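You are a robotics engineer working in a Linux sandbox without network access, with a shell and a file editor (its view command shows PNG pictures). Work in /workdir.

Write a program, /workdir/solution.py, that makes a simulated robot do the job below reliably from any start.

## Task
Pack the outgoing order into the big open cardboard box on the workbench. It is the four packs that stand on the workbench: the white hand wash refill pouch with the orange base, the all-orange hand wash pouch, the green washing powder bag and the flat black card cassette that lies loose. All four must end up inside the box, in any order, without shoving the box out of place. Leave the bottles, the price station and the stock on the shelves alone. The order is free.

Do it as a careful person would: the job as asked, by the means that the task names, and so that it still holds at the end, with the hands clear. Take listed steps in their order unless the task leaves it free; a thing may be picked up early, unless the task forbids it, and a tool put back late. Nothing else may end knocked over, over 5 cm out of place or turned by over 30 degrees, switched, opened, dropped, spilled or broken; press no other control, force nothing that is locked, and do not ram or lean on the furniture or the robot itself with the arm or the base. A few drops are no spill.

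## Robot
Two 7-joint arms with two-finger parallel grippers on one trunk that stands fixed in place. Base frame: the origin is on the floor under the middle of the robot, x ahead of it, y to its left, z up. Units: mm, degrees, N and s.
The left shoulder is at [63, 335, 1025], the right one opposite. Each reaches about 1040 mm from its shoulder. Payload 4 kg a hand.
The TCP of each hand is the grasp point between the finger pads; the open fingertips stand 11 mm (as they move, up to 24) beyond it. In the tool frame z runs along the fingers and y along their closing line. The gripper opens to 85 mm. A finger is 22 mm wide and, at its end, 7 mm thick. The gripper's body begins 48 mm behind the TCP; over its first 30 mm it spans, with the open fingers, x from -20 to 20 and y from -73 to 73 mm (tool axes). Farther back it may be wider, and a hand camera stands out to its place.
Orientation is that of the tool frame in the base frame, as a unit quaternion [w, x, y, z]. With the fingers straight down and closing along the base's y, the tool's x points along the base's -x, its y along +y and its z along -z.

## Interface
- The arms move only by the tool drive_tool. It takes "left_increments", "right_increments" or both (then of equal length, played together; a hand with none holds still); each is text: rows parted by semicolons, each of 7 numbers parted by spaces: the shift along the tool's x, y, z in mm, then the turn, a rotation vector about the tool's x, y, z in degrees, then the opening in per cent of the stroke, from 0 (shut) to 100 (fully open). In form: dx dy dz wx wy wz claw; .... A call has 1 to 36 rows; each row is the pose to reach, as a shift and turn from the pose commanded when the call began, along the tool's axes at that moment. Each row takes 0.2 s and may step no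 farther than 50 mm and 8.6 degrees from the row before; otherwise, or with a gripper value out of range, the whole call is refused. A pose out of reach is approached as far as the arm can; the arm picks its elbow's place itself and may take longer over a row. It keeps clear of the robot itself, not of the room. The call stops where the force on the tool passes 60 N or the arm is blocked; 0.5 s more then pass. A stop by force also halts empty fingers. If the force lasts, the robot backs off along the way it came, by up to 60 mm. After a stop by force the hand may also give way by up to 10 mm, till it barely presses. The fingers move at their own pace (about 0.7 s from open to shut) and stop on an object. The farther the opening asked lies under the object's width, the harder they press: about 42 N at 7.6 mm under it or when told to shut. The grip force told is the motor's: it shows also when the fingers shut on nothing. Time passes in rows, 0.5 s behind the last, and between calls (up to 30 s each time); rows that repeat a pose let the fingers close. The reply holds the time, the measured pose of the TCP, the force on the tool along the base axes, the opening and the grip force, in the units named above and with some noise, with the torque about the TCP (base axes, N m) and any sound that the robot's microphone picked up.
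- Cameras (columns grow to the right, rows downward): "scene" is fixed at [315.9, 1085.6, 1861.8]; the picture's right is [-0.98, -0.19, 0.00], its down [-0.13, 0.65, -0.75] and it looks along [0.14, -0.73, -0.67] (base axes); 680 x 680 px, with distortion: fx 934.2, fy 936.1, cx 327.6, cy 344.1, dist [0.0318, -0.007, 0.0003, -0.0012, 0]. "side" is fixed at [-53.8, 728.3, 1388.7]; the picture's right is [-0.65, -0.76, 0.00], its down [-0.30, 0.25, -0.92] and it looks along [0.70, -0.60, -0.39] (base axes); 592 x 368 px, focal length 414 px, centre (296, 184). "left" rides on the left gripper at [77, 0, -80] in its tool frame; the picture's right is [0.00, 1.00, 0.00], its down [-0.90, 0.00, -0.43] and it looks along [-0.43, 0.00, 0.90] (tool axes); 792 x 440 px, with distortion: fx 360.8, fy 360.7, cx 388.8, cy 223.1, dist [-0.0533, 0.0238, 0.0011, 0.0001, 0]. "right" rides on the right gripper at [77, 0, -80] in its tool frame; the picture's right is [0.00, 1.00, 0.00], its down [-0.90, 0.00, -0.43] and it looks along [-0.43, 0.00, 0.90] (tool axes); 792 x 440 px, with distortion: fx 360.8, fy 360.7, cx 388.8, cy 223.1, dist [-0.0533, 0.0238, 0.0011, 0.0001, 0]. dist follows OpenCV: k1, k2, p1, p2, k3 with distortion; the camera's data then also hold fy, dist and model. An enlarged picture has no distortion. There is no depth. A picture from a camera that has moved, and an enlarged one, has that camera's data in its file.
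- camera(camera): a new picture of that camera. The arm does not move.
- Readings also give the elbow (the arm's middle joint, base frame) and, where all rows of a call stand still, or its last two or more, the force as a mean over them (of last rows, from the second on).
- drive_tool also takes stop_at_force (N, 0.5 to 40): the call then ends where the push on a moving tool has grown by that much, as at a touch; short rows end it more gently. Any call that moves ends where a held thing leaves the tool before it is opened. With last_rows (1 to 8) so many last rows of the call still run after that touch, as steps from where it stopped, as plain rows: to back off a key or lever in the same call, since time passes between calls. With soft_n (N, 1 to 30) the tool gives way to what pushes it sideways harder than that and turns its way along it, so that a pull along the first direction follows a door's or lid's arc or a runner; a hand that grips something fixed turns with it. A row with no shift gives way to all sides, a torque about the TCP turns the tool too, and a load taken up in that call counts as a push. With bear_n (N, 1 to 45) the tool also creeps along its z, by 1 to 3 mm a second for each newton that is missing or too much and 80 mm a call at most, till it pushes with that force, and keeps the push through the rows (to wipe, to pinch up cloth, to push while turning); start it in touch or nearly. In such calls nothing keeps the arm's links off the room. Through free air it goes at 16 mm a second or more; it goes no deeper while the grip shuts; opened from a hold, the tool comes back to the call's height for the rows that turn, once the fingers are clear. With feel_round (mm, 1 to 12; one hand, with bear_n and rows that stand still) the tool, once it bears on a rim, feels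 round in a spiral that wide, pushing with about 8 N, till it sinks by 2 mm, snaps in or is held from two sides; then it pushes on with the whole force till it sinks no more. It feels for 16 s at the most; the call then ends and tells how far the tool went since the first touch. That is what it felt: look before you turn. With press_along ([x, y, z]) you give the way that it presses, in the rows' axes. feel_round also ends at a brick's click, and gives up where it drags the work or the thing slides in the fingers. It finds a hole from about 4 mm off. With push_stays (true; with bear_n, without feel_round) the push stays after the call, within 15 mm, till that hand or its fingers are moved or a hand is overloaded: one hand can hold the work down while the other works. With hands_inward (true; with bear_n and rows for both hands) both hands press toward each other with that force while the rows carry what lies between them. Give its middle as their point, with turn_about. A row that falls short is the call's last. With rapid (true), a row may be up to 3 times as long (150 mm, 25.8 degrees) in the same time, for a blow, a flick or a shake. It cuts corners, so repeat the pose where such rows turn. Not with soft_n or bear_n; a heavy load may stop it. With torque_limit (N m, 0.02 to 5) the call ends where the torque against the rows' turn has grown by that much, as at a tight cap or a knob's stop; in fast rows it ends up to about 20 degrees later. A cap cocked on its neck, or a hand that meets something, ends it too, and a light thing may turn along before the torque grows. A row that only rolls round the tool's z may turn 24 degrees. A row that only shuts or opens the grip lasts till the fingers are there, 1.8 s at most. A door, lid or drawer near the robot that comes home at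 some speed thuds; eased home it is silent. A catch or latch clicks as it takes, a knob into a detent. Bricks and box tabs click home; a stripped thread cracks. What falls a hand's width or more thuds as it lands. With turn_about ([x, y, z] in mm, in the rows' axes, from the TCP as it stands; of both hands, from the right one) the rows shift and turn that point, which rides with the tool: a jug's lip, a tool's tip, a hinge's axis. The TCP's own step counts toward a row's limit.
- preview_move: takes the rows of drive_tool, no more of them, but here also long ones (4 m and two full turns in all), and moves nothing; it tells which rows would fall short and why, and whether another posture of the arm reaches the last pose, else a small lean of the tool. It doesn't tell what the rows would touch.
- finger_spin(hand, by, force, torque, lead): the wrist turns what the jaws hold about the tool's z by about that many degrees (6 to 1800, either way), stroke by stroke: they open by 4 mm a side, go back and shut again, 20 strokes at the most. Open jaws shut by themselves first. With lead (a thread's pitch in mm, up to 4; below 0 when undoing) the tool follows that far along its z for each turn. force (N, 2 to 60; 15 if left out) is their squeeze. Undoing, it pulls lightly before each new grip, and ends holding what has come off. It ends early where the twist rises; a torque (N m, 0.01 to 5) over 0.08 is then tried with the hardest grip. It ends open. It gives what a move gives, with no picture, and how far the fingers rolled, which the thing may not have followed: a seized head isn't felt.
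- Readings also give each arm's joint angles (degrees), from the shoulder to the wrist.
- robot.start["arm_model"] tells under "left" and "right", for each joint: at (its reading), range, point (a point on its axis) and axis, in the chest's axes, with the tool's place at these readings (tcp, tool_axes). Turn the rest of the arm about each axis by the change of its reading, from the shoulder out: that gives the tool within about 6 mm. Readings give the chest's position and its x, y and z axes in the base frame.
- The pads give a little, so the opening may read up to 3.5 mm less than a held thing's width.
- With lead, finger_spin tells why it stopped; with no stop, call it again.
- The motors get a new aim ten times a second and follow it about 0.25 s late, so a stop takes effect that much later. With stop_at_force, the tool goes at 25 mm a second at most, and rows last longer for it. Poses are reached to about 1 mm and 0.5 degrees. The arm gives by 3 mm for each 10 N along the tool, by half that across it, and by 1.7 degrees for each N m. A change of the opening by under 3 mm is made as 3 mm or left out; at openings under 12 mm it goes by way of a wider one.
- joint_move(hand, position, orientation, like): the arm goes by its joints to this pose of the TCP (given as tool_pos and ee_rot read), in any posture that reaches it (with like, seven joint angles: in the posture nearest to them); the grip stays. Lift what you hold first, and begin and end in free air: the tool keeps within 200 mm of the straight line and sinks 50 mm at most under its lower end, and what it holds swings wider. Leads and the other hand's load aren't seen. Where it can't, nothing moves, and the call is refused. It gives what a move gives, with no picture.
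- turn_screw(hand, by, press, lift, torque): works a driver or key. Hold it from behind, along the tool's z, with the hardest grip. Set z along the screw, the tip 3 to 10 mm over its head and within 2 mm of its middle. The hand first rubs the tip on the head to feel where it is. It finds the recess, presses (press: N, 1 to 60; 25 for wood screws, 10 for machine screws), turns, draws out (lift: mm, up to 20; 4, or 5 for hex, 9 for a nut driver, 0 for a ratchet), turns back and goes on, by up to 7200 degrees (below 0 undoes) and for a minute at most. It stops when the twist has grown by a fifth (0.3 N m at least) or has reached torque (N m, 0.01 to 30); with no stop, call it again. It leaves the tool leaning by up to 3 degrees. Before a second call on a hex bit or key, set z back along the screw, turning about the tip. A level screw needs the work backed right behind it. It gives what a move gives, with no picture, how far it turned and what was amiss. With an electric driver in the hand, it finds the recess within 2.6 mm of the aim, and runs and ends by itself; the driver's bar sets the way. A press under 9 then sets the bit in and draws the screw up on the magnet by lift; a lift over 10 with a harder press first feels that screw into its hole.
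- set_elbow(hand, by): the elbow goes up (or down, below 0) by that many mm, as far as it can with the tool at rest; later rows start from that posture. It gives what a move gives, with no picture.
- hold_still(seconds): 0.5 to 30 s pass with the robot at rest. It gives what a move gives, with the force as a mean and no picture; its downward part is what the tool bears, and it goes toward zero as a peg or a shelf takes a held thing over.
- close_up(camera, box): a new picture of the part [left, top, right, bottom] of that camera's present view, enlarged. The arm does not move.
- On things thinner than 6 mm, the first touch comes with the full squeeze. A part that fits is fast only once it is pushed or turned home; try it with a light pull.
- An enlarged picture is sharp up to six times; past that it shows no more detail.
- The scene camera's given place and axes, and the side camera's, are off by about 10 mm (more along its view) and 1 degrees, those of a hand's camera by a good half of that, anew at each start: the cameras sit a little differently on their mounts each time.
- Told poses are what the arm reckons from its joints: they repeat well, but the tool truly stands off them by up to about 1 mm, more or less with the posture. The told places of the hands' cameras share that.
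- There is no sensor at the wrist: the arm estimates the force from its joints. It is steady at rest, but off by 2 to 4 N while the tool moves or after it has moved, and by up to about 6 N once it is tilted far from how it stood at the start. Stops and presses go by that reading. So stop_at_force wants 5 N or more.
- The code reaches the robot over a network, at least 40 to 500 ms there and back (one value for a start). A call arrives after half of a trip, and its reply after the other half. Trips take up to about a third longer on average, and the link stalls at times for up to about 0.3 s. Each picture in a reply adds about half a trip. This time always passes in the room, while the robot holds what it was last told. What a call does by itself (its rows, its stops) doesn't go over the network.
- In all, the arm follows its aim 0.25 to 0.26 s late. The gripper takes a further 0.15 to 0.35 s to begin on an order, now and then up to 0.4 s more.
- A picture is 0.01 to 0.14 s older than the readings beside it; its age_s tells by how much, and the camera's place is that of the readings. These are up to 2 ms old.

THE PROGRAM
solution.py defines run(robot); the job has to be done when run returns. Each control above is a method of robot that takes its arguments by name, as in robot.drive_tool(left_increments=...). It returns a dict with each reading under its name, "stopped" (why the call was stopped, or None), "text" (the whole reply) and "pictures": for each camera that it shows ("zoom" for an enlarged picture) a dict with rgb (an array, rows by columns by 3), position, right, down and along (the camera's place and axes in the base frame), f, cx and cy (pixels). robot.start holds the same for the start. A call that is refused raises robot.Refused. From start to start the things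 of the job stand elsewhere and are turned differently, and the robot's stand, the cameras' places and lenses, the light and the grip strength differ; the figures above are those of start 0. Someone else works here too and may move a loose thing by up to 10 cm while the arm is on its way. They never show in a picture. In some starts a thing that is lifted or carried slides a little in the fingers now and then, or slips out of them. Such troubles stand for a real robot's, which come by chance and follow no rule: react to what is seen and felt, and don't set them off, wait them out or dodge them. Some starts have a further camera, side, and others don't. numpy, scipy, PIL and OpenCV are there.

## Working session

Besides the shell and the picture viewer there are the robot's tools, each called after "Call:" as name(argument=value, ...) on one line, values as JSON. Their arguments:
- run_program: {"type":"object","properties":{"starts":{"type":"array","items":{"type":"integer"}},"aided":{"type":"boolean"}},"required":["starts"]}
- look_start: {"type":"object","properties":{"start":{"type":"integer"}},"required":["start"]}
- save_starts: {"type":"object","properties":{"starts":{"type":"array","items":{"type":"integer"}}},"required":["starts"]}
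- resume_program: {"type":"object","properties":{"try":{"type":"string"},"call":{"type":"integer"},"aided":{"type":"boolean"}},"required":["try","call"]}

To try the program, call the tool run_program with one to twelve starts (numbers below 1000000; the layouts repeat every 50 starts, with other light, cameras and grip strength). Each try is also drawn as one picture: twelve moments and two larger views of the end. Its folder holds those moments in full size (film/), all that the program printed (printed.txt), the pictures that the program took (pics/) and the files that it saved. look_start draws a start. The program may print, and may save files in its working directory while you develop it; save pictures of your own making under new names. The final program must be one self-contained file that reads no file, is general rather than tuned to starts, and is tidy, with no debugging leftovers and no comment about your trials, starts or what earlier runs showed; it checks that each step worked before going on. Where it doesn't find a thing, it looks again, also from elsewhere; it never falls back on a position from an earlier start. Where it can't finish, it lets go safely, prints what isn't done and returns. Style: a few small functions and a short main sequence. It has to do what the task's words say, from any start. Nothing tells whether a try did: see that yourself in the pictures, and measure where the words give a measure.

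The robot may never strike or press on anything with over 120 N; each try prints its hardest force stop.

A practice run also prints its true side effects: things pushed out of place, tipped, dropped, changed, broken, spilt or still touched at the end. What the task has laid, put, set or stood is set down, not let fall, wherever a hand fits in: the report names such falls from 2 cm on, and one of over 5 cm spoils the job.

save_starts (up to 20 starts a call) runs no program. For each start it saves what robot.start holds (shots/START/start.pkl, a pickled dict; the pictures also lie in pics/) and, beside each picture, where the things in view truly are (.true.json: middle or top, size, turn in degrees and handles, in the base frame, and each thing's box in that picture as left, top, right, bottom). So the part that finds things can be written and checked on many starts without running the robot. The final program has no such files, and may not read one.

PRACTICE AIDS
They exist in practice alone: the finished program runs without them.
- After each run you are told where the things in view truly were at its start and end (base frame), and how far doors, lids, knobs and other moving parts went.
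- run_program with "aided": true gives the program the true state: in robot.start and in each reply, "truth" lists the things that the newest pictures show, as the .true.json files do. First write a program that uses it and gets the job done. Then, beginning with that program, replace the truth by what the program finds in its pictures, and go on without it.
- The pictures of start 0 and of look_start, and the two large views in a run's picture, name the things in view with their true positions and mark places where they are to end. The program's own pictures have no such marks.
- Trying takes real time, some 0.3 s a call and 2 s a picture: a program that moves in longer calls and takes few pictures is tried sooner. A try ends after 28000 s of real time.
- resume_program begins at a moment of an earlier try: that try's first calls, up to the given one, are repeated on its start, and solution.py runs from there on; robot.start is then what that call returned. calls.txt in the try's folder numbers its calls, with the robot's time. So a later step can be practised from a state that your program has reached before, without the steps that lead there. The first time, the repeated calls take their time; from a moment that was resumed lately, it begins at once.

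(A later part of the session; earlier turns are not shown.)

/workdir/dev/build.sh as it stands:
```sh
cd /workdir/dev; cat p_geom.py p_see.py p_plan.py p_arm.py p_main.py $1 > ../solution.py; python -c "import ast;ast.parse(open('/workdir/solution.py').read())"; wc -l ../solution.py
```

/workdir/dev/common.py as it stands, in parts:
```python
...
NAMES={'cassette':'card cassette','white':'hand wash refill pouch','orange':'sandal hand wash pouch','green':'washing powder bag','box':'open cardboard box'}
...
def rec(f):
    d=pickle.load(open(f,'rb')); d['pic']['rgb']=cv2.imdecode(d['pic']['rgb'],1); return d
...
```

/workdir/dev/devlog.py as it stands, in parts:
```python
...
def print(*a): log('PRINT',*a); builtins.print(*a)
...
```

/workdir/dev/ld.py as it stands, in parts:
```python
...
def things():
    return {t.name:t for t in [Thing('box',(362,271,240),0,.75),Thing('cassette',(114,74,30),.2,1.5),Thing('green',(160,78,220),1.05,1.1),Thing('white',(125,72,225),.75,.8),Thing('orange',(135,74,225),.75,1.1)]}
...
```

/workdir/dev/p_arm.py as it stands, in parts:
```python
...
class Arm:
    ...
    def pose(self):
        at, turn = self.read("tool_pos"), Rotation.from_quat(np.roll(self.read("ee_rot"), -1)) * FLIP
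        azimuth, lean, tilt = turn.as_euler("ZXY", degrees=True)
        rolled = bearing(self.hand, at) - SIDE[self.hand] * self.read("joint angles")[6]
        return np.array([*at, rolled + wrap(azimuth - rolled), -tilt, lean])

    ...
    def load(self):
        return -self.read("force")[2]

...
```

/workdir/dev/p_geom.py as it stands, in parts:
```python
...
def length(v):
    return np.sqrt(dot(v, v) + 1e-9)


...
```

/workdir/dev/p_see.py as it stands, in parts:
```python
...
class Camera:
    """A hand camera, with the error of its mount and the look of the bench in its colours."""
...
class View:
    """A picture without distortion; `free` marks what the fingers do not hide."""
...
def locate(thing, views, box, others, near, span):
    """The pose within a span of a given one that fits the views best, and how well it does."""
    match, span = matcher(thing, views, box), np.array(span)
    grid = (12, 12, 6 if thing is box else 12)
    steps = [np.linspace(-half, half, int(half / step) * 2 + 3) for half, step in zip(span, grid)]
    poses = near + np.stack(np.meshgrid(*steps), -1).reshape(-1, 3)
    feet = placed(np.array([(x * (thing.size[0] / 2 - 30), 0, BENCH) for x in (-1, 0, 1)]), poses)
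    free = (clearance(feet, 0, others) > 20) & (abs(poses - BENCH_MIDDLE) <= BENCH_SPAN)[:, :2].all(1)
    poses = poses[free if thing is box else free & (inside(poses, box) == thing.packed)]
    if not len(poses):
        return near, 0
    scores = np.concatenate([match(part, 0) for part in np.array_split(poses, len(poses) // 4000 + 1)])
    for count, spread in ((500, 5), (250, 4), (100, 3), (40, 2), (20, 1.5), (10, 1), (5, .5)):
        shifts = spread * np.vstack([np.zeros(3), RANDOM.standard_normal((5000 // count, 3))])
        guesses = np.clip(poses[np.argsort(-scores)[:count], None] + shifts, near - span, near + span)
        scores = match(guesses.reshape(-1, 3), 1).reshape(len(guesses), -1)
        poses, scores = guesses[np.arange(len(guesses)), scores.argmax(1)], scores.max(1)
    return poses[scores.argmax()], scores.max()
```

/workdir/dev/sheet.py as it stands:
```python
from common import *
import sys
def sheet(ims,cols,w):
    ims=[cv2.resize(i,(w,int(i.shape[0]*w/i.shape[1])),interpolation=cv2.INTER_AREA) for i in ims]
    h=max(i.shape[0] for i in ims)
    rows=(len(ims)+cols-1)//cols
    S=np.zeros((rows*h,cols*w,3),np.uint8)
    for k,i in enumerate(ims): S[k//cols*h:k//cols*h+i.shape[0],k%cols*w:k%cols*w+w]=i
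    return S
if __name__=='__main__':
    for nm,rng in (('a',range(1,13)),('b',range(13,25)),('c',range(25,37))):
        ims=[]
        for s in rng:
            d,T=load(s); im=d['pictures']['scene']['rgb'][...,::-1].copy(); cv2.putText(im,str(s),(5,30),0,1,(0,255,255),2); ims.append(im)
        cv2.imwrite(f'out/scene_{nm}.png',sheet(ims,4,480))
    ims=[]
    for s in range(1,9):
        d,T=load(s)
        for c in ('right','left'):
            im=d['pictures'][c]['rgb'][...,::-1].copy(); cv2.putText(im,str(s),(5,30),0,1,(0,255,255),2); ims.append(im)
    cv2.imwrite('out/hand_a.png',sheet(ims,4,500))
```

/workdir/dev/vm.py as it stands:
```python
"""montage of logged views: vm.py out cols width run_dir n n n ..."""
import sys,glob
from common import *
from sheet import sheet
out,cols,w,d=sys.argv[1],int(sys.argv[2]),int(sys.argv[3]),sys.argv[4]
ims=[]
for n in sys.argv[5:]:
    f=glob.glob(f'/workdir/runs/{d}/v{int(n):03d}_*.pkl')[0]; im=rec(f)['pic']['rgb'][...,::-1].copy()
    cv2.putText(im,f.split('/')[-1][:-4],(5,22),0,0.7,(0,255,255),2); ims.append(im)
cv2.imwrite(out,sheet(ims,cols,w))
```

Call:
resume_program(try="083_start47", call=153, aided=true)

```text
start 47: the program ran to its end; ended at 421 s after 22 calls; force stops 0; side effects: none; picture: runs/084_start47/film.png
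truly, at the start (base frame, mm): card cassette middle [393.0, 435.0, 775.0], turned -72.0 degrees; open cardboard box middle [638.0, 58.0, 880.0], turned -33.0 degrees; sandal hand wash pouch middle [421.0, -508.0, 872.0], turned 0.0 degrees; washing powder bag middle [707.0, 429.0, 870.0], turned -141.0 degrees; hand wash refill pouch middle [475.0, -329.0, 872.0], turned -51.0 degrees
truly, at the end (base frame, mm): card cassette middle [722.0, 47.0, 781.0], turned 159.0 degrees; open cardboard box middle [638.0, 58.0, 880.0], turned -33.0 degrees; sandal hand wash pouch middle [514.0, 95.0, 878.0]; washing powder bag middle [600.0, 124.0, 859.0]; hand wash refill pouch middle [592.0, 4.0, 877.0]; bottle cap middle [920.0, 370.0, 942.0], turned -110.0 degrees; disinfectant bottle middle [920.0, 370.0, 853.0], turned -110.0 degrees; bottle cap middle [909.0, 486.0, 970.0], turned -80.0 degrees
truly, parts that move: price station power key slides from 0 (shut) to 2 (open) mm: -0 at the start, -0 to -0 on the way, -0 at the end; price station lid turns from 0 (shut) to 92 (open) degrees: -0 at the start, -0 to -0 on the way, -0 at the end; price station print key slides from 0 (shut) to 2 (open) mm: -0 at the start, -0 to -0 on the way, -0 at the end
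[ 419.6   60.7 1109.2   25.1   50.    -0.1]
0 t=396 [616.7 154.4 950.   -6.6  17.5   3.7] F [ 2.  -0.6 -1.3] w 3.5 uvz=[  0.   9. 876.] top=[[71, 26, 771], [-50, 50, 771], [-78, -7, 984], [73, -17, 985]]
1 t=404 [616.9 154.3 950.   -6.5  17.8   3.7] F [ 2.1 -0.9  1.6] w 55.7 uvz=[  2.  25. 875.] top=[[57, 46, 782], [-49, 54, 767], [-80, 19, 983], [80, 9, 984]]
up15 t=406 [616.9 154.3 962.7  -6.4  17.8   3.7] F [ 1.2 -0.1  0.7] w 55.1 uvz=[  1.  27. 875.] top=[[58, 47, 784], [-48, 60, 767], [-82, 25, 982], [77, 6, 985]]
up30 t=409 [616.8 154.3 979.2  -6.4  17.8   3.7] F [ 2.4 -1.8  1.6] w 55.1 uvz=[  0.  25. 876.] top=[[72, 29, 769], [-46, 63, 768], [-84, 23, 982], [75, 0, 986]]
up45 t=412 [617.3 153.6 995.8  -7.   17.5   4. ] F [ 2.3 -1.5  1.5] w 55.7 uvz=[ -6.   7. 876.] top=[[71, 32, 777], [-46, 68, 776], [-96, -18, 974], [62, -37, 984]]
up60 t=415 [ 617.   154.8 1009.9   -6.5   17.8    3.7] F [ 1.7 -2.8  1.4] w 55.1 uvz=[-13. -33. 859.] top=[[74, 19, 792], [-34, 77, 796], [-95, -48, 959], [20, -146, 925]]
up75 t=418 [ 616.9  155.1 1024.7   -6.5   17.8    3.7] F [ 1.1 -1.6  2. ] w 55.1 uvz=[-13. -33. 859.] top=[[74, 18, 792], [-34, 77, 796], [-95, -48, 959], [20, -146, 925]]
up90 t=420 [ 616.7  154.1 1040.4   -6.5   17.8    3.7] F [ 0.9 -2.2  0.3] w 55.1 uvz=[-13. -32. 859.] top=[[75, 19, 792], [-34, 78, 796], [-95, -47, 959], [20, -145, 925]]
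```

```bash
cd /workdir/dev; python - <<'E'
import cv2,numpy as np
from sheet import sheet
ims=[cv2.convertScaleAbs(cv2.imread(f'../runs/084_start47/x_{t}.png')[:,130:570],alpha=2.0) for t in ('0','1','up15','up30','up45','up60')]
cv2.imwrite('out/m.png',sheet(ims,3,440))
E
```

```text
(no output)
```

View /workdir/dev/out/m.png

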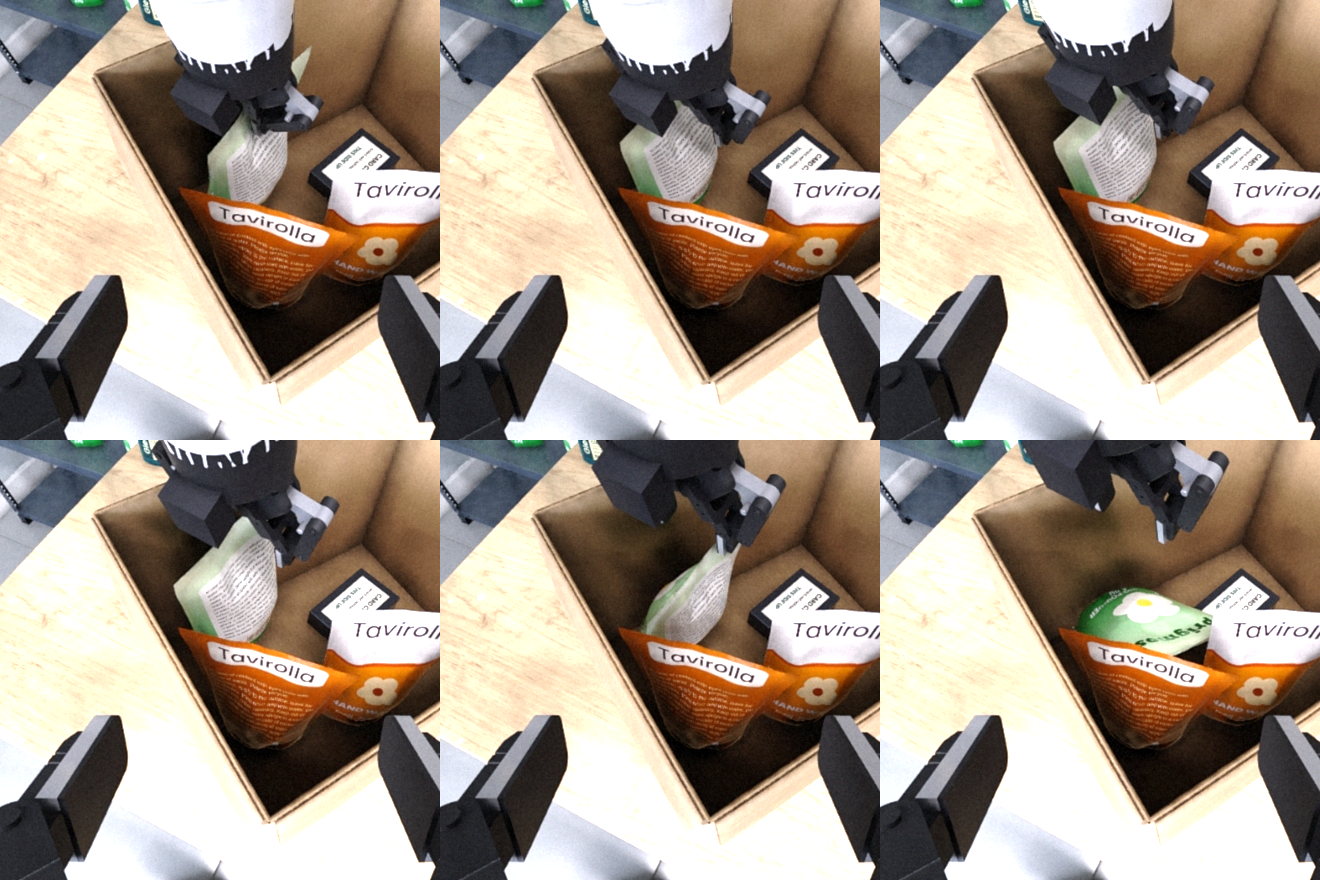

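```bash
cd /workdir/dev; sh build.sh devlog.py
```

```text
1000 ../solution.py
```

Call:
run_program(starts=[209,218,222,230,231,234,235], aided=true)

```text
start 209: the program ran to its end; ended at 469 s after 164 calls; force stops 0; side effects: none; picture: runs/085_start209/film.png
truly, at the start (base frame, mm): card cassette middle [444.0, 230.0, 775.0], turned 91.0 degrees; open cardboard box middle [841.0, 26.0, 880.0], turned -163.0 degrees; sandal hand wash pouch middle [549.0, -535.0, 872.0], turned 150.0 degrees; washing powder bag middle [733.0, 340.0, 870.0], turned 170.0 degrees; hand wash refill pouch middle [693.0, -318.0, 872.0], turned -70.0 degrees
truly, at the end (base frame, mm): card cassette middle [919.0, 68.0, 781.0], turned -179.0 degrees; open cardboard box middle [841.0, 26.0, 880.0], turned -163.0 degrees; sandal hand wash pouch middle [863.0, -29.0, 875.0]; washing powder bag middle [753.0, 64.0, 875.0]; hand wash refill pouch middle [773.0, -48.0, 877.0]
truly, parts that move: price station power key slides from 0 (shut) to 2 (open) mm: -0 at the start, -0 to -0 on the way, -0 at the end; price station lid turns from 0 (shut) to 92 (open) degrees: -0 at the start, -0 to -0 on the way, -0 at the end; price station print key slides from 0 (shut) to 2 (open) mm: -0 at the start, -0 to -0 on the way, -0 at the end

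start 218: the program ran to its end; ended at 462 s after 180 calls; force stops 0; side effects: none; picture: runs/085_start218/film.png
truly, at the start (base frame, mm): card cassette middle [586.0, 405.0, 775.0], turned 87.0 degrees; open cardboard box middle [852.0, 48.0, 880.0], turned 145.0 degrees; sandal hand wash pouch middle [488.0, -154.0, 872.0], turned -94.0 degrees; washing powder bag middle [804.0, 363.0, 870.0], turned -5.0 degrees; hand wash refill pouch middle [672.0, -381.0, 872.0], turned -10.0 degrees
truly, at the end (base frame, mm): card cassette middle [934.0, 58.0, 781.0], turned -14.0 degrees; open cardboard box middle [852.0, 48.0, 880.0], turned 145.0 degrees; sandal hand wash pouch middle [815.0, 0.0, 878.0]; washing powder bag middle [811.0, 149.0, 875.0]; hand wash refill pouch middle [737.0, 67.0, 877.0]
truly, parts that move: price station power key slides from 0 (shut) to 2 (open) mm: -0 at the start, -0 to -0 on the way, -0 at the end; price station lid turns from 0 (shut) to 92 (open) degrees: -0 at the start, -0 to -0 on the way, -0 at the end; price station print key slides from 0 (shut) to 2 (open) mm: -0 at the start, -0 to -0 on the way, -0 at the end

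start 222: the program ran to its end; ended at 423 s after 149 calls; force stops 0; side effects: none; picture: runs/085_start222/film.png
truly, at the start (base frame, mm): card cassette middle [556.0, 370.0, 775.0], turned 96.0 degrees; open cardboard box middle [863.0, 28.0, 880.0], turned 29.0 degrees; sandal hand wash pouch middle [561.0, -553.0, 872.0], turned 69.0 degrees; washing powder bag middle [698.0, 508.0, 870.0], turned -37.0 degrees; hand wash refill pouch middle [707.0, -329.0, 872.0], turned 124.0 degrees
truly, at the end (base frame, mm): card cassette middle [925.0, 80.0, 781.0], turned 11.0 degrees; open cardboard box middle [863.0, 28.0, 880.0], turned 29.0 degrees; sandal hand wash pouch middle [789.0, 104.0, 877.0]; washing powder bag middle [740.0, 14.0, 875.0]; hand wash refill pouch middle [802.0, -77.0, 877.0]
truly, parts that move: price station power key slides from 0 (shut) to 2 (open) mm: -0 at the start, -0 to -0 on the way, -0 at the end; left workbench drawer slides from 0 (shut) to 475 (open) mm: 0 at the start, 0 to 0 on the way, 0 at the end; middle workbench drawer slides from 0 (shut) to 475 (open) mm: 0 at the start, 0 to 0 on the way, 0 at the end; price station lid turns from 0 (shut) to 92 (open) degrees: -0 at the start, -0 to -0 on the way, -0 at the end; price station print key slides from 0 (shut) to 2 (open) mm: -0 at the start, -0 to -0 on the way, -0 at the end; right workbench drawer slides from 0 (shut) to 475 (open) mm: 0 at the start, 0 to 0 on the way, 0 at the end

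start 230: the program ran to its end; ended at 410 s after 142 calls; force stops 0; side effects: none; picture: runs/085_start230/film.png
truly, at the start (base frame, mm): card cassette middle [471.0, 119.0, 775.0], turned -102.0 degrees; open cardboard box middle [858.0, -36.0, 880.0], turned 10.0 degrees; sandal hand wash pouch middle [538.0, -545.0, 872.0], turned 133.0 degrees; washing powder bag middle [704.0, 283.0, 870.0], turned -77.0 degrees; hand wash refill pouch middle [780.0, -465.0, 872.0], turned 8.0 degrees
truly, at the end (base frame, mm): card cassette middle [829.0, -63.0, 781.0], turned -34.0 degrees; open cardboard box middle [857.0, -35.0, 880.0], turned 10.0 degrees; sandal hand wash pouch middle [864.0, 40.0, 877.0]; washing powder bag middle [746.0, 28.0, 875.0]; hand wash refill pouch middle [759.0, -109.0, 877.0]
truly, parts that move: price station power key slides from 0 (shut) to 2 (open) mm: -0 at the start, -0 to -0 on the way, -0 at the end; price station lid turns from 0 (shut) to 92 (open) degrees: -0 at the start, -0 to -0 on the way, -0 at the end; price station print key slides from 0 (shut) to 2 (open) mm: -0 at the start, -0 to -0 on the way, -0 at the end

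start 231: the program ran to its end; ended at 415 s after 151 calls; force stops 0; side effects: none; picture: runs/085_start231/film.png
truly, at the start (base frame, mm): card cassette middle [488.0, 156.0, 775.0], turned 89.0 degrees; open cardboard box middle [829.0, -27.0, 880.0], turned 79.0 degrees; sandal hand wash pouch middle [435.0, -627.0, 872.0], turned -96.0 degrees; washing powder bag middle [544.0, 418.0, 870.0], turned 108.0 degrees; hand wash refill pouch middle [642.0, -458.0, 872.0], turned -121.0 degrees
truly, at the end (base frame, mm): card cassette middle [861.0, -13.0, 781.0], turned 149.0 degrees; open cardboard box middle [828.0, -26.0, 880.0], turned 80.0 degrees; sandal hand wash pouch middle [872.0, -149.0, 877.0]; washing powder bag middle [805.0, 107.0, 874.0]; hand wash refill pouch middle [794.0, -104.0, 877.0]
truly, parts that move: left workbench drawer slides from 0 (shut) to 475 (open) mm: 0 at the start, 0 to 0 on the way, 0 at the end; middle workbench drawer slides from 0 (shut) to 475 (open) mm: 0 at the start, 0 to 0 on the way, 0 at the end; price station power key slides from 0 (shut) to 2 (open) mm: -0 at the start, -0 to -0 on the way, -0 at the end; price station lid turns from 0 (shut) to 92 (open) degrees: -0 at the start, -0 to -0 on the way, -0 at the end; price station print key slides from 0 (shut) to 2 (open) mm: -0 at the start, -0 to -0 on the way, -0 at the end; right workbench drawer slides from 0 (shut) to 475 (open) mm: 0 at the start, 0 to 0 on the way, 0 at the end

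start 234: the program ran to its end; ended at 388 s after 142 calls; force stops 0; side effects: none; picture: runs/085_start234/film.png
truly, at the start (base frame, mm): card cassette middle [603.0, 467.0, 775.0], turned -51.0 degrees; open cardboard box middle [765.0, -18.0, 880.0], turned -23.0 degrees; sandal hand wash pouch middle [513.0, -486.0, 872.0], turned 34.0 degrees; washing powder bag middle [881.0, 380.0, 870.0], turned 61.0 degrees; hand wash refill pouch middle [840.0, -381.0, 872.0], turned -115.0 degrees
truly, at the end (base frame, mm): card cassette middle [803.0, -70.0, 781.0], turned -31.0 degrees; open cardboard box middle [765.0, -18.0, 880.0], turned -23.0 degrees; sandal hand wash pouch middle [858.0, 34.0, 875.0]; washing powder bag middle [713.0, 106.0, 875.0]; hand wash refill pouch middle [671.0, 0.0, 877.0]
truly, parts that move: left workbench drawer slides from 0 (shut) to 475 (open) mm: 0 at the start, 0 to 0 on the way, 0 at the end; middle workbench drawer slides from 0 (shut) to 475 (open) mm: 0 at the start, 0 to 0 on the way, 0 at the end; price station power key slides from 0 (shut) to 2 (open) mm: -0 at the start, -0 to -0 on the way, -0 at the end; price station lid turns from 0 (shut) to 92 (open) degrees: -0 at the start, -0 to -0 on the way, -0 at the end; price station print key slides from 0 (shut) to 2 (open) mm: -0 at the start, -0 to -0 on the way, -0 at the end; right workbench drawer slides from 0 (shut) to 475 (open) mm: 0 at the start, 0 to 0 on the way, 0 at the end

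start 235: the program ran to its end; ended at 396 s after 143 calls; force stops 0; side effects: none; picture: runs/085_start235/film.png
truly, at the start (base frame, mm): card cassette middle [757.0, 335.0, 775.0], turned 99.0 degrees; open cardboard box middle [857.0, 99.0, 880.0], turned 0.0 degrees; sandal hand wash pouch middle [545.0, -563.0, 872.0], turned 45.0 degrees; washing powder bag middle [868.0, 515.0, 870.0], turned 165.0 degrees; hand wash refill pouch middle [826.0, -335.0, 872.0], turned 174.0 degrees
truly, at the end (base frame, mm): card cassette middle [889.0, 43.0, 781.0], turned 169.0 degrees; open cardboard box middle [855.0, 101.0, 880.0], turned 1.0 degrees; sandal hand wash pouch middle [729.0, 119.0, 877.0]; washing powder bag middle [846.0, 134.0, 875.0]; hand wash refill pouch middle [773.0, 58.0, 877.0]
truly, parts that move: price station power key slides from 0 (shut) to 2 (open) mm: -0 at the start, -0 to -0 on the way, -0 at the end; left workbench drawer slides from 0 (shut) to 475 (open) mm: 0 at the start, 0 to 0 on the way, 0 at the end; middle workbench drawer slides from 0 (shut) to 475 (open) mm: 0 at the start, 0 to 0 on the way, 0 at the end; price station lid turns from 0 (shut) to 92 (open) degrees: -0 at the start, -0 to -0 on the way, -0 at the end; price station print key slides from 0 (shut) to 2 (open) mm: -0 at the start, -0 to -0 on the way, -0 at the end; right workbench drawer slides from 0 (shut) to 475 (open) mm: 0 at the start, 0 to 0 on the way, 0 at the end
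```

```bash
cd /workdir/dev; python sm.py 085
```

```text
085_start209 T P8.3/32s C1.8 c1.8 c0.5!v12[71.0, 12.0, 15.0] TAKE cassette✗ P6.4/24s C1.6 TAKE cassette✗ P6.6/24s C1.8 c1.8 c1.5 ✓ box0.9[4.0, -7.0, 0.0] P5.8/17s W0.9 w1.0 ✓ P5.9/10s O1.4 o0.9!v28[-9.0, -3.0, -2.0] ✓ G1.3 g1.0!v33[-7.0, -0.0, 0.0] ✓ box0.9[0.0, -7.0, 0.0] sw37 c:1.8/3,1.8/2,1.8/3,1.8/3 w:0.4/13,0.4/14,0.7/4 o:0.5/48,0.6/7 g:1.0/3
085_start218 T P5.6/23s C1.8 c1.8 c1.5 STOP@carryt=91(slip) CARRY cassette✗ T S:white0.47[5.0, -4.0, -1.0] P5.6/20s C1.8 c1.7 c1.4 ✓ P5.5/11s W0.8 w0.5 ✓ P5.3/7s O1.3 o0.7 ✓ P4.6/2s G1.0 g1.1 ✓ sw32 c:1.8/2,1.7/2,1.7/1,1.8/2 w:0.6/3,0.5/6,0.5/3 o:0.7/2,0.8/2 g:0.9/4
085_start222 T P9.0/33s C1.8 c1.8 c1.7 ✓ P8.6/21s W0.8 w1.0 ✓ P10.8/16s O1.4 o1.1!v22[-6.0, -3.0, -3.0] SNAG13 ✓ P6.0/5s G1.3 g1.1 ✓ sw20 c:1.8/2,1.7/3,1.7/3,1.8/2 w:0.6/1,0.6/1,0.9/2 o:0.7/5,0.5/16 g:0.7/0
085_start230 T P9.2/33s C1.8 c1.8 c1.6 ✓ P9.6/21s W0.8 w0.7 ✓ P10.8/17s O1.3 o0.8!v22[-7.0, 0.0, -3.0] ✓ P8.1/8s G1.3 g1.4 ✓ sw26 c:1.7/1,1.7/3,1.7/3,1.5/0 w:0.6/2,0.6/2,0.7/6 o:0.7/0,0.8/3 g:0.6/14
085_start231 T S:orange0.48[2.0, 1.0, -3.0] P6.9/31s C1.8 c1.8 c1.3 ✓ P6.2/16s W0.9 w0.7 SNAG13 ✓ P6.5/13s O1.3 o0.6 ✓ P6.5/5s G1.4 g1.0!v27[-8.0, 2.0, 0.0] ✓ sw35 c:1.8/2,1.8/3,1.8/3,1.8/2 w:0.7/2,0.7/3,1.0/4 o:0.9/3,1.1/5 g:1.0/5
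085_start234 T C1.8 c1.8 c1.5 ✓ W0.8 w0.7!v17[10.0, 2.0, -2.0] ✓ O1.1 o0.8 ✓ G1.1 g1.1 ✓ sw10 c:1.8/2,1.8/3,1.8/3,1.8/2 w:0.4/8,0.4/6,0.4/31 o:0.7/10,0.7/12 g:0.9/2
085_start235 T P8.5/35s C1.8 c1.8 c1.7 ✓ P7.8/22s W0.8 w0.7 ✓ P7.6/16s O1.2 o0.8!v22[-2.0, 7.0, -7.0] ✓ P7.1/5s G1.3 g1.3 ✓ sw15 c:1.7/1,1.8/2,1.8/2,1.7/1 w:0.4/2,0.5/9,0.6/13 o:0.7/3,0.5/31 g:0.6/33
```

```bash
cd /workdir/dev; cut_() { sed -E 's/ j=\[[^]]*\]//; s/ +/ /g; s/ sw=-?[0-9]+//; s/ext=[-0-9:]+//; s/box=.*0 (STOP|$)/\1/' | cut -c1-190; }; grep -A24 -E "^WAY" ../runs/085_start235/log.txt | tail -26 | cut_; echo; grep -B16 -A14 "CARRY orange" ../runs/085_start209/log.txt | cut_; python vm.py out/m.png 2 660 085_start235 23 24 28 29
```

```text
--
WAY [868 511 942 -16 26 13] [ 814 173 1221 -18 38 6] [833 169 974 -18 38 6] [833 169 956 -18 38 6] gf 24.1
TAKE green -> True
 carry t=356 l [ 809.4 495.6 1217.3 -15.8 34.5 16.8] err=[-0.1 0.3 -1.9] F=[ 0.3 -1.6 -13. ] w=5.3  uvz=[ 4 8 -76] 
 carry t=360 l [ 814.4 173.8 1222.3 -17.8 38.4 6.8] err=[-0. 0.4 1.2] F=[ 1.7 -0.2 -11.8] w=1.6  uvz=[ 5 3 -82] 
 lower t=363 l [ 833.4 169. 1013.4 -17.8 38.2 6.3] err=[ 0.3 -0.4 -0.1] F=[ 2.5 -2.4 -10.8] w=1.6  uvz=[ 5 2 -83] 
 lower t=367 l [832.4 168.9 957.6 -17.9 38.7 6.1] err=[-0.7 -0.5 9.4] F=[ 2.1 -2.5 -3.1] w=1.6  uvz=[ 10 1 -80] STOP row 11 (left hand): the force on the tool changed by as muc
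 let_go t=369 l [832.4 169.7 956.7 -17.9 38.6 6.5] err=[ 0. 0.8 -0.9] F=[ 2. -0.3 -3.1] w=54.9  uvz=[ 8 -13 -79] 
 let_go t=370 l [832.3 168.3 967. -18. 38.2 6.2] err=[-0.3 -0.7 -5.6] F=[ 0.3 -0.9 -11.2] w=54.9  uvz=[ 7 -24 -82] 
 let_go t=373 l [831.2 169.1 981.3 -18. 37.7 6.1] err=[-1.6 -0.1 -6.3] F=[ 1.9 -1.8 2.3] w=55.5  uvz=[ 26 -29 -107] 
 let_go t=376 l [833.7 168.3 998.3 -18. 38.6 6.2] err=[ 0.7 -1. -4.3] F=[1.5 0.2 0.8] w=55.2  uvz=[ 23 -29 -123] 
 let_go t=379 l [ 832.5 169.8 1017.1 -17.5 38. 6.2] err=[-0.2 0.3 -0.5] F=[ 1.2 -1.6 -0.8] w=55.2  uvz=[ 24 -31 -142] 
 let_go t=382 l [ 831.7 169.8 1033.3 -17.9 38.6 6.3] err=[0.3 0. 0.7] F=[ 2.7 -0.4 -0.8] w=55.2  uvz=[ 25 -30 -158] 
 let_go t=385 l [ 814.3 173.1 1220.9 -17.9 38.1 6.4] err=[-0.1 -0.3 -0.2] F=[ 1.6 -0.6 -0.6] w=55.2  uvz=[ 42 -27 -346] 
LET_GO green -> None
CARRY green -> True
 pack_next t=386 l [ 814.3 172.8 1220.8 -18. 38.2 6.3] err=[ 0. -0.3 -0.1] F=[ 1.5 -0.5 -0.4] w=55.2 
 pack_next t=388 l [ 814.3 172.8 1220.9 -17.4 38.2 6.3] err=[0. 0. 0.1] F=[ 1.4 -2.2 -1.1] w=85.2 
 travel t=389 l [ 777. 170.2 1222.2 -16.3 35.3 -6.9] err=[0.6 0.1 0.2] 
 travel t=391 l [ 767.6 85.3 1210. -16.9 35.9 7.3] err=[ 0.1 -0.3 -0.2] 
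 loc v29 box n=2 [855.8 102.8 0.8] s=0.87 was [851.7 103.2 1.1] err [ 0.8 1.8 -0.2] z880
 loc v29 green IN n=2 [816.6 148.4 -26.5] s=0.55 was [847.7 168.4 -17.8] err [-32.8 -0.2 nan] z875
 loc v29 orange IN n=2 [723.3 88.2 60.9] s=0.53 was [725.1 116.5 55.8] err [-29.7 -10. nan] z877
 loc v29 white IN n=2 [779.8 69.2 54.6] s=0.64 was [763.3 51.5 59.7] err [13.1 0.9 nan] z877
 loc v29 cassette IN n=2 [889.4 44.3 -10.5] s=1.70 was [890.5 60.7 -23.6] err [0.2 1.3 0.5] z781
 travel t=396 l [ 499.6 450.2 1320. 10. 38.1 -0.1] err=[-0.4 0.2 0. ] 

 take t=354 r [ 546.8 -536.3 950.2 -31.9 31.1 1.3] err=[ 0.6 0.3 -0.5] F=[ 1.4 -2.4 1.4] w=55.2 
 take t=356 r [ 546.8 -536.1 950.5 -31.9 31. 1.4] err=[0. 0.2 0.3] F=[ 0.6 -2.4 -0.5] w=3.6 
WAY [ 546 -537 951 -32 31 1] [ 811 -60 1228 24 43 -2] [858 -42 980 24 43 -2] [858 -42 963 24 43 -2] gf 18.6
TAKE orange -> True
 carry t=360 r [ 543. -535.7 1222.1 -32.7 31.3 1.5] err=[ 0.2 -0.5 0.8] F=[ 0.8 -3. -9.4] w=2.0  uvz=[ -2 2 -82] 
 carry t=364 r [ 810.9 -60. 1225.9 23.4 43.6 -2.6] err=[-0.2 -0.5 -1.7] F=[ 0. -4.3 -8.7] w=2.0  uvz=[ 14 4 -84] 
 lower t=368 r [ 857.2 -41.9 1011.4 24.1 42.8 -2.1] err=[-0.3 0.5 -8.4] F=[ 0.3 -2.5 -9.7] w=2.0  uvz=[ 11 0 -85] 
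 lower t=371 r [857.9 -41.7 965.5 23.7 44. -2.1] err=[ 0.4 0.7 10.9] F=[-0.2 -3.6 -4.2] w=2.0  uvz=[ 10 1 -88] 
 let_go t=373 r [857.6 -41.9 962.9 23.8 44. -2.2] err=[-0.3 -0.2 -2.6] F=[ 1.5 -2.8 1.2] w=54.8  uvz=[ 9 10 -88] 
 let_go t=375 r [858.2 -41.7 980.6 23.7 44.1 -2.3] err=[0.4 0.2 0.1] F=[ 1. -3.5 -2.5] w=54.8  uvz=[ 9 10 -106] 
 let_go t=377 r [857.6 -42.3 995.4 23.9 43.7 -1.9] err=[-0.1 -0.2 -0.1] F=[ 0. -3.2 -1.3] w=54.8  uvz=[ 9 10 -120] 
 let_go t=380 r [ 857.8 -41.5 1011.4 23.8 43.7 -1.8] err=[0.2 0.8 0.9] F=[-0.4 -3.1 -2. ] w=54.8  uvz=[ 9 10 -136] 
 let_go t=382 r [ 855.8 -42.7 1025.4 23.3 43.3 -2.3] err=[-0.5 0.2 -0.1] F=[ 0.6 -3.2 -2.1] w=54.8  uvz=[ 12 10 -150] 
 let_go t=385 r [ 853. -44.4 1040.4 23.8 43.5 -2.3] err=[ 0.1 -0.3 -0.1] F=[ 1. -3.1 -1.6] w=54.8  uvz=[ 15 10 -165] 
 let_go t=388 r [ 810.4 -60. 1226.9 23.7 43.9 -2. ] err=[-0.7 -0.5 -0.7] F=[ 1.1 -3.3 -2. ] w=54.8  uvz=[ 61 7 -352] 
LET_GO orange -> None
CARRY orange -> True
 pack_next t=389 r [ 810.4 -60.1 1227. 23.7 43.9 -2. ] err=[ 0. -0.1 0.1] F=[ 1.1 -3.3 -2. ] w=54.8 
 pack_next t=390 r [ 810.4 -60.1 1226.9 23.7 43.9 -2. ] err=[ 0. 0. -0.1] F=[ 0.9 -3.3 -1.8] w=85.2 
 travel t=393 r [ 767.3 -55.9 1217.5 24.9 38.3 7.2] err=[ 0.5 -0.1 -0.1] 
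 travel t=395 r [ 753.3 24.4 1200.9 24.7 39.2 -6.6] err=[-0.2 0.3 -0.1] 
 loc v30 box n=2 [841.6 23. 16.8] s=0.88 was [841.9 23.2 17. ] err [-0.3 -3.1 -0.2] z880
 loc v30 orange IN n=2 [816. -40.4 37.7] s=0.45 was [872.4 -37.2 23.7] err [-44.2 19.8 nan] z875
 loc v30 white IN n=2 [759.1 -48.9 54. ] s=0.44 was [762.2 -52.4 53. ] err [-8.9 10.7 nan] z877
 loc v30 cassette IN n=2 [919.7 65.2 0.4] s=1.83 was [918.7 65.8 1.1] err [ 0.6 -2.8 -0.6] z781
PLAN 3.1 0s ['green'] [ 7. 22. 1. 14. 11. 4. -84. 60. 17. 3. -12. 7. 28. 6.]
 travel t=400 r [ 499.7 -449.7 1319.4 -9.8 37.9 0.2] err=[-0.3 0.3 -0.6] 
 travel t=403 l [ 703.4 394.1 1105.7 11.6 10.9 -17.5] err=[ 0.3 -0. -0.7] 
 travel t=406 l [ 677.6 281.2 1097.9 -3.1 22.9 18.6] err=[-0. -0.5 0.5] 
 loc v32 green n=2 [733.1 339.8 -9.7] s=1.31 was [734.2 339.5 -10. ] err [ 0.2 -0.1 0.3] z870
 travel t=409 l [ 721.5 339.1 1212.5 -9.9 25.4 1.1] err=[-0.3 -0.1 -0.1] 
```

View /workdir/dev/out/m.png

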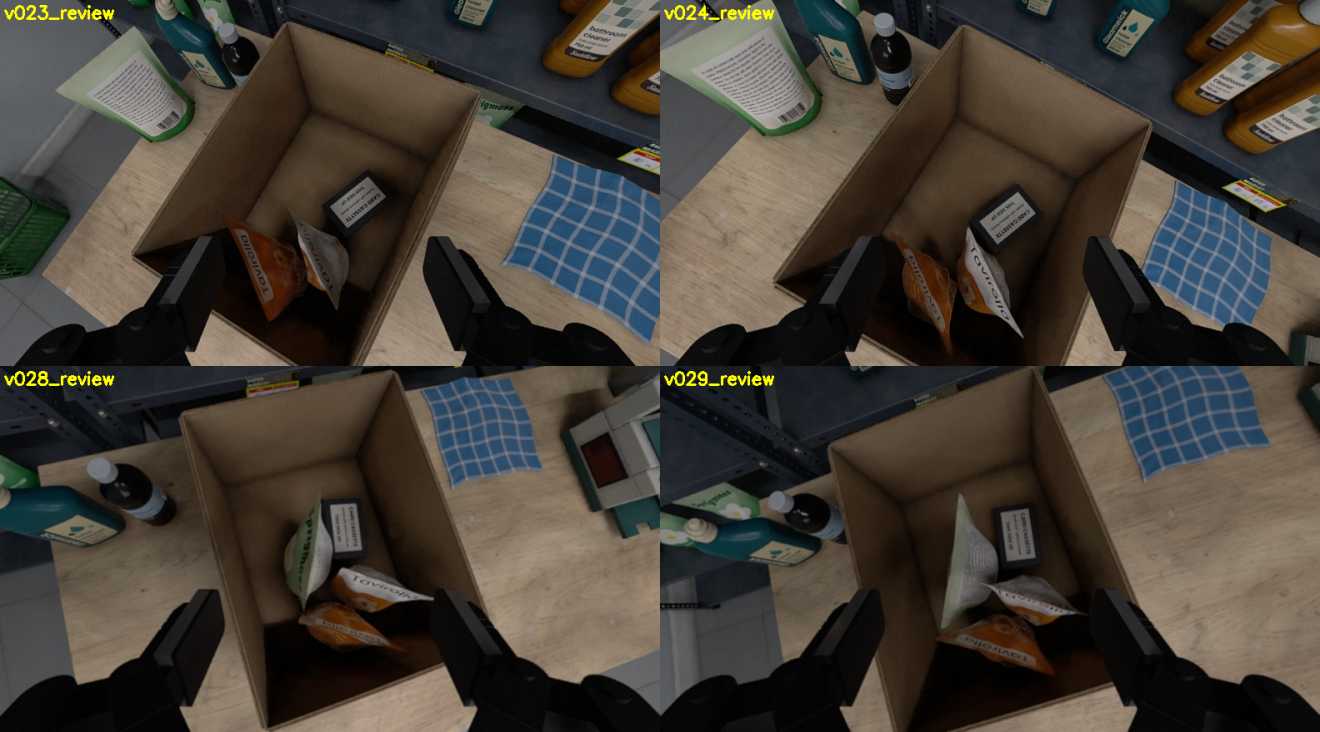

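```bash
cd /workdir/dev; cat > t_in.py <<'E'
import sys,ld
from ld import *
def one(d):
    fs=sorted(glob.glob(d+'/v*_review.pkl')); out=[]
    for f0,f1 in zip(fs[::2],fs[1::2]):
        rs=[rec(f0),rec(f1)]; cam=Camera(); cam.offset,cam.wood=rs[0]['cam']
        views=[View(r['pic'],cam) for r in rs]; T=things()
        for n,p,pk in rs[1]['things']: T[n].pose,T[n].packed=p,pk
        box=T['box']; box.pose,_=locate(box,views,box,[],box.pose,(24,24,6))
        for n,pack in T.items():
            if not pack.packed or n=='cassette' or NAMES[n] not in rs[1]['truth']: continue
            t=np.array(rs[1]['truth'][NAMES[n]]['centre']); others=[x for x in T.values() if x is not pack and (x.packed or x is box)]
            res=[(pack.pose,0)]+[locate(pack,views,box,others,*a) for a in ((box.pose,(200,200,96)),(pack.pose,(24,24,24)))]
            out.append((d.split('/')[-1],f1[-15:-11],n,t[2],*[x for p,s in res for x in (length(p[:2]-t[:2]),s)],length(res[1][0][:2]-pack.pose[:2])))
    return out
if __name__=='__main__':
    from multiprocessing import Pool
    D=sorted(d for r in ('062','066','067','068','069','083','085') for d in glob.glob(f'/workdir/runs/{r}_*'))
    with Pool(2) as P: R=sum(P.map(one,D,1),[])
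    pickle.dump(R,open('out/in.pkl','wb'))
E
export OMP_NUM_THREADS=1; time timeout 570 python t_in.py; python - <<'E'
import pickle,numpy as np
R=pickle.load(open('/workdir/dev/out/in.pkl','rb')); A=np.array([r[3:] for r in R]); up=A[:,0]>868
print(len(A),up.sum())
for n,k in(('prior',1),('wide',3),('near',5)): print(n,np.percentile(A[up,k],[50,80,90,95,99,100]).round(),np.percentile(A[up,k+1],[0,5,20,50]).round(2))
for r in R:
    if r[3]<=868 or max(r[6],r[8])>22: print(r[0],r[1],r[2],'z%.0f prior %.0f | wide %.0f %.2f | near %.0f %.2f | moved %.0f'%(r[3],r[4],*r[6:]))
E
```

```text
265 256
prior [10. 18. 25. 32. 40. 48.] [0. 0. 0. 0.]
wide [  4.   8.  12.  18.  38. 271.] [0.25 0.39 0.53 0.7 ]
near [ 4.  9. 13. 19. 29. 46.] [0.22 0.38 0.51 0.69]
062_start110 v024 green z877 prior 24 | wide 23 0.49 | near 23 0.49 | moved 18
062_start110 v029 green z833 prior 66 | wide 51 0.60 | near 47 0.47 | moved 111
062_start110 v029 white z877 prior 14 | wide 271 0.46 | near 10 0.38 | moved 257
062_start110 v029 orange z864 prior 49 | wide 40 0.74 | near 23 0.24 | moved 87
067_start115 v029 white z877 prior 2 | wide 45 0.53 | near 5 0.47 | moved 45
068_start123 v019 green z875 prior 38 | wide 4 0.40 | near 27 0.34 | moved 35
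068_start123 v021 green z875 prior 38 | wide 7 0.43 | near 27 0.42 | moved 43
068_start168 v029 green z865 prior 65 | wide 34 0.56 | near 60 0.46 | moved 43
068_start168 v029 orange z865 prior 56 | wide 32 0.32 | near 64 0.10 | moved 76
068_start168 v031 green z865 prior 37 | wide 47 0.74 | near 52 0.84 | moved 17
068_start168 v031 orange z865 prior 56 | wide 30 0.35 | near 60 0.09 | moved 75
069_start124 v029 green z830 prior 113 | wide 55 0.64 | near 109 0.62 | moved 81
069_start124 v029 orange z877 prior 20 | wide 11 0.49 | near 24 0.41 | moved 31
069_start124 v031 green z830 prior 66 | wide 72 0.68 | near 46 0.74 | moved 14
069_start128 v019 green z875 prior 39 | wide 3 0.96 | near 46 0.55 | moved 36
083_start165 v029 white z877 prior 3 | wide 24 0.89 | near 24 0.90 | moved 24
083_start174 v029 orange z878 prior 10 | wide 31 0.54 | near 6 0.53 | moved 27
083_start47 v035 green z859 prior 42 | wide 52 0.62 | near 25 0.37 | moved 76
085_start209 v030 orange z875 prior 12 | wide 47 0.46 | near 14 0.44 | moved 55
085_start209 v035 white z877 prior 14 | wide 33 0.29 | near 15 0.55 | moved 25
085_start209 v035 orange z875 prior 48 | wide 7 0.60 | near 41 0.53 | moved 48
085_start234 v029 white z877 prior 15 | wide 31 0.38 | near 31 0.38 | moved 24
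085_start235 v029 green z875 prior 34 | wide 3 0.95 | near 25 0.51 | moved 33
real	2m19.120s
user	4m27.793s
sys	0m1.905s
```

```bash
cd /workdir/dev; cp p_see.py /tmp/p_see_keep.py; sed -i 's/    grid = (12, 12, 6 if thing is box else 12)/    grid = (8, 8, 8) if thing.packed else (12, 12, 6 if thing is box else 12)/' p_see.py; export OMP_NUM_THREADS=1; time timeout 570 python t_in.py; cp /tmp/p_see_keep.py p_see.py; python - <<'E'
import pickle,numpy as np
R=pickle.load(open('/workdir/dev/out/in.pkl','rb')); A=np.array([r[3:] for r in R]); up=A[:,0]>868
print(len(A),up.sum())
for n,k in(('prior',1),('wide',3),('near',5)): print(n,np.percentile(A[up,k],[50,80,90,95,99,100]).round(),np.percentile(A[up,k+1],[0,5,20,50]).round(2))
for r in R:
    if r[3]>868 and r[6]>22: print(r[0],r[1],r[2],'z%.0f prior %.0f | wide %.0f %.2f | near %.0f %.2f | moved %.0f'%(r[3],r[4],*r[6:]))
E
```

```text
265 256
prior [10. 18. 25. 32. 40. 48.] [0. 0. 0. 0.]
wide [  4.   8.  11.  16.  34. 294.] [0.25 0.4  0.52 0.7 ]
near [ 4.  9. 13. 19. 29. 46.] [0.22 0.38 0.5  0.68]
062_start110 v024 green z877 prior 24 | wide 23 0.49 | near 23 0.49 | moved 18
062_start110 v029 white z877 prior 14 | wide 294 0.51 | near 10 0.38 | moved 281
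068_start123 v021 green z875 prior 38 | wide 37 0.42 | near 27 0.43 | moved 27
083_start165 v029 white z877 prior 3 | wide 24 0.90 | near 24 0.90 | moved 24
083_start174 v029 orange z878 prior 10 | wide 31 0.53 | near 6 0.53 | moved 27
085_start209 v030 orange z875 prior 12 | wide 47 0.46 | near 15 0.44 | moved 56
085_start234 v029 white z877 prior 15 | wide 32 0.38 | near 31 0.37 | moved 24
real	2m38.097s
user	5m6.017s
sys	0m1.994s
```

```bash
cd /workdir/dev; diff p_see.py bak5/p_see.py; mkdir -p bak6; cp p_geom.py p_see.py p_plan.py p_arm.py p_main.py bak6/; sh build.sh; cp ../solution.py bak6/solution_clean.py; diff ../solution.py bak5/solution_clean.py
```

```text
926 ../solution.py
530,532c530
<     """Gives each pack a corner of the box, and an order in which none is in another's way.
< 
<     The heavy bag stands least firmly, so it goes in last where it can."""
---
>     """Gives each pack a corner of the box, and an order in which none is in another's way."""
540d537
<     todo.sort(key=lambda pack: pack.kg)
810c807
<             hanging = max(hanging - 1.5, (hanging + arm.load()) / 2)
---
>             hanging = (hanging + arm.load()) / 2
832c829
<             if not pack.soft or not any(arm.drags(step, hanging - 3 + attempt / 5) for step in steps):
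---
>             if not pack.soft or not any(arm.drags(step, hanging - 3) for step in steps):
```

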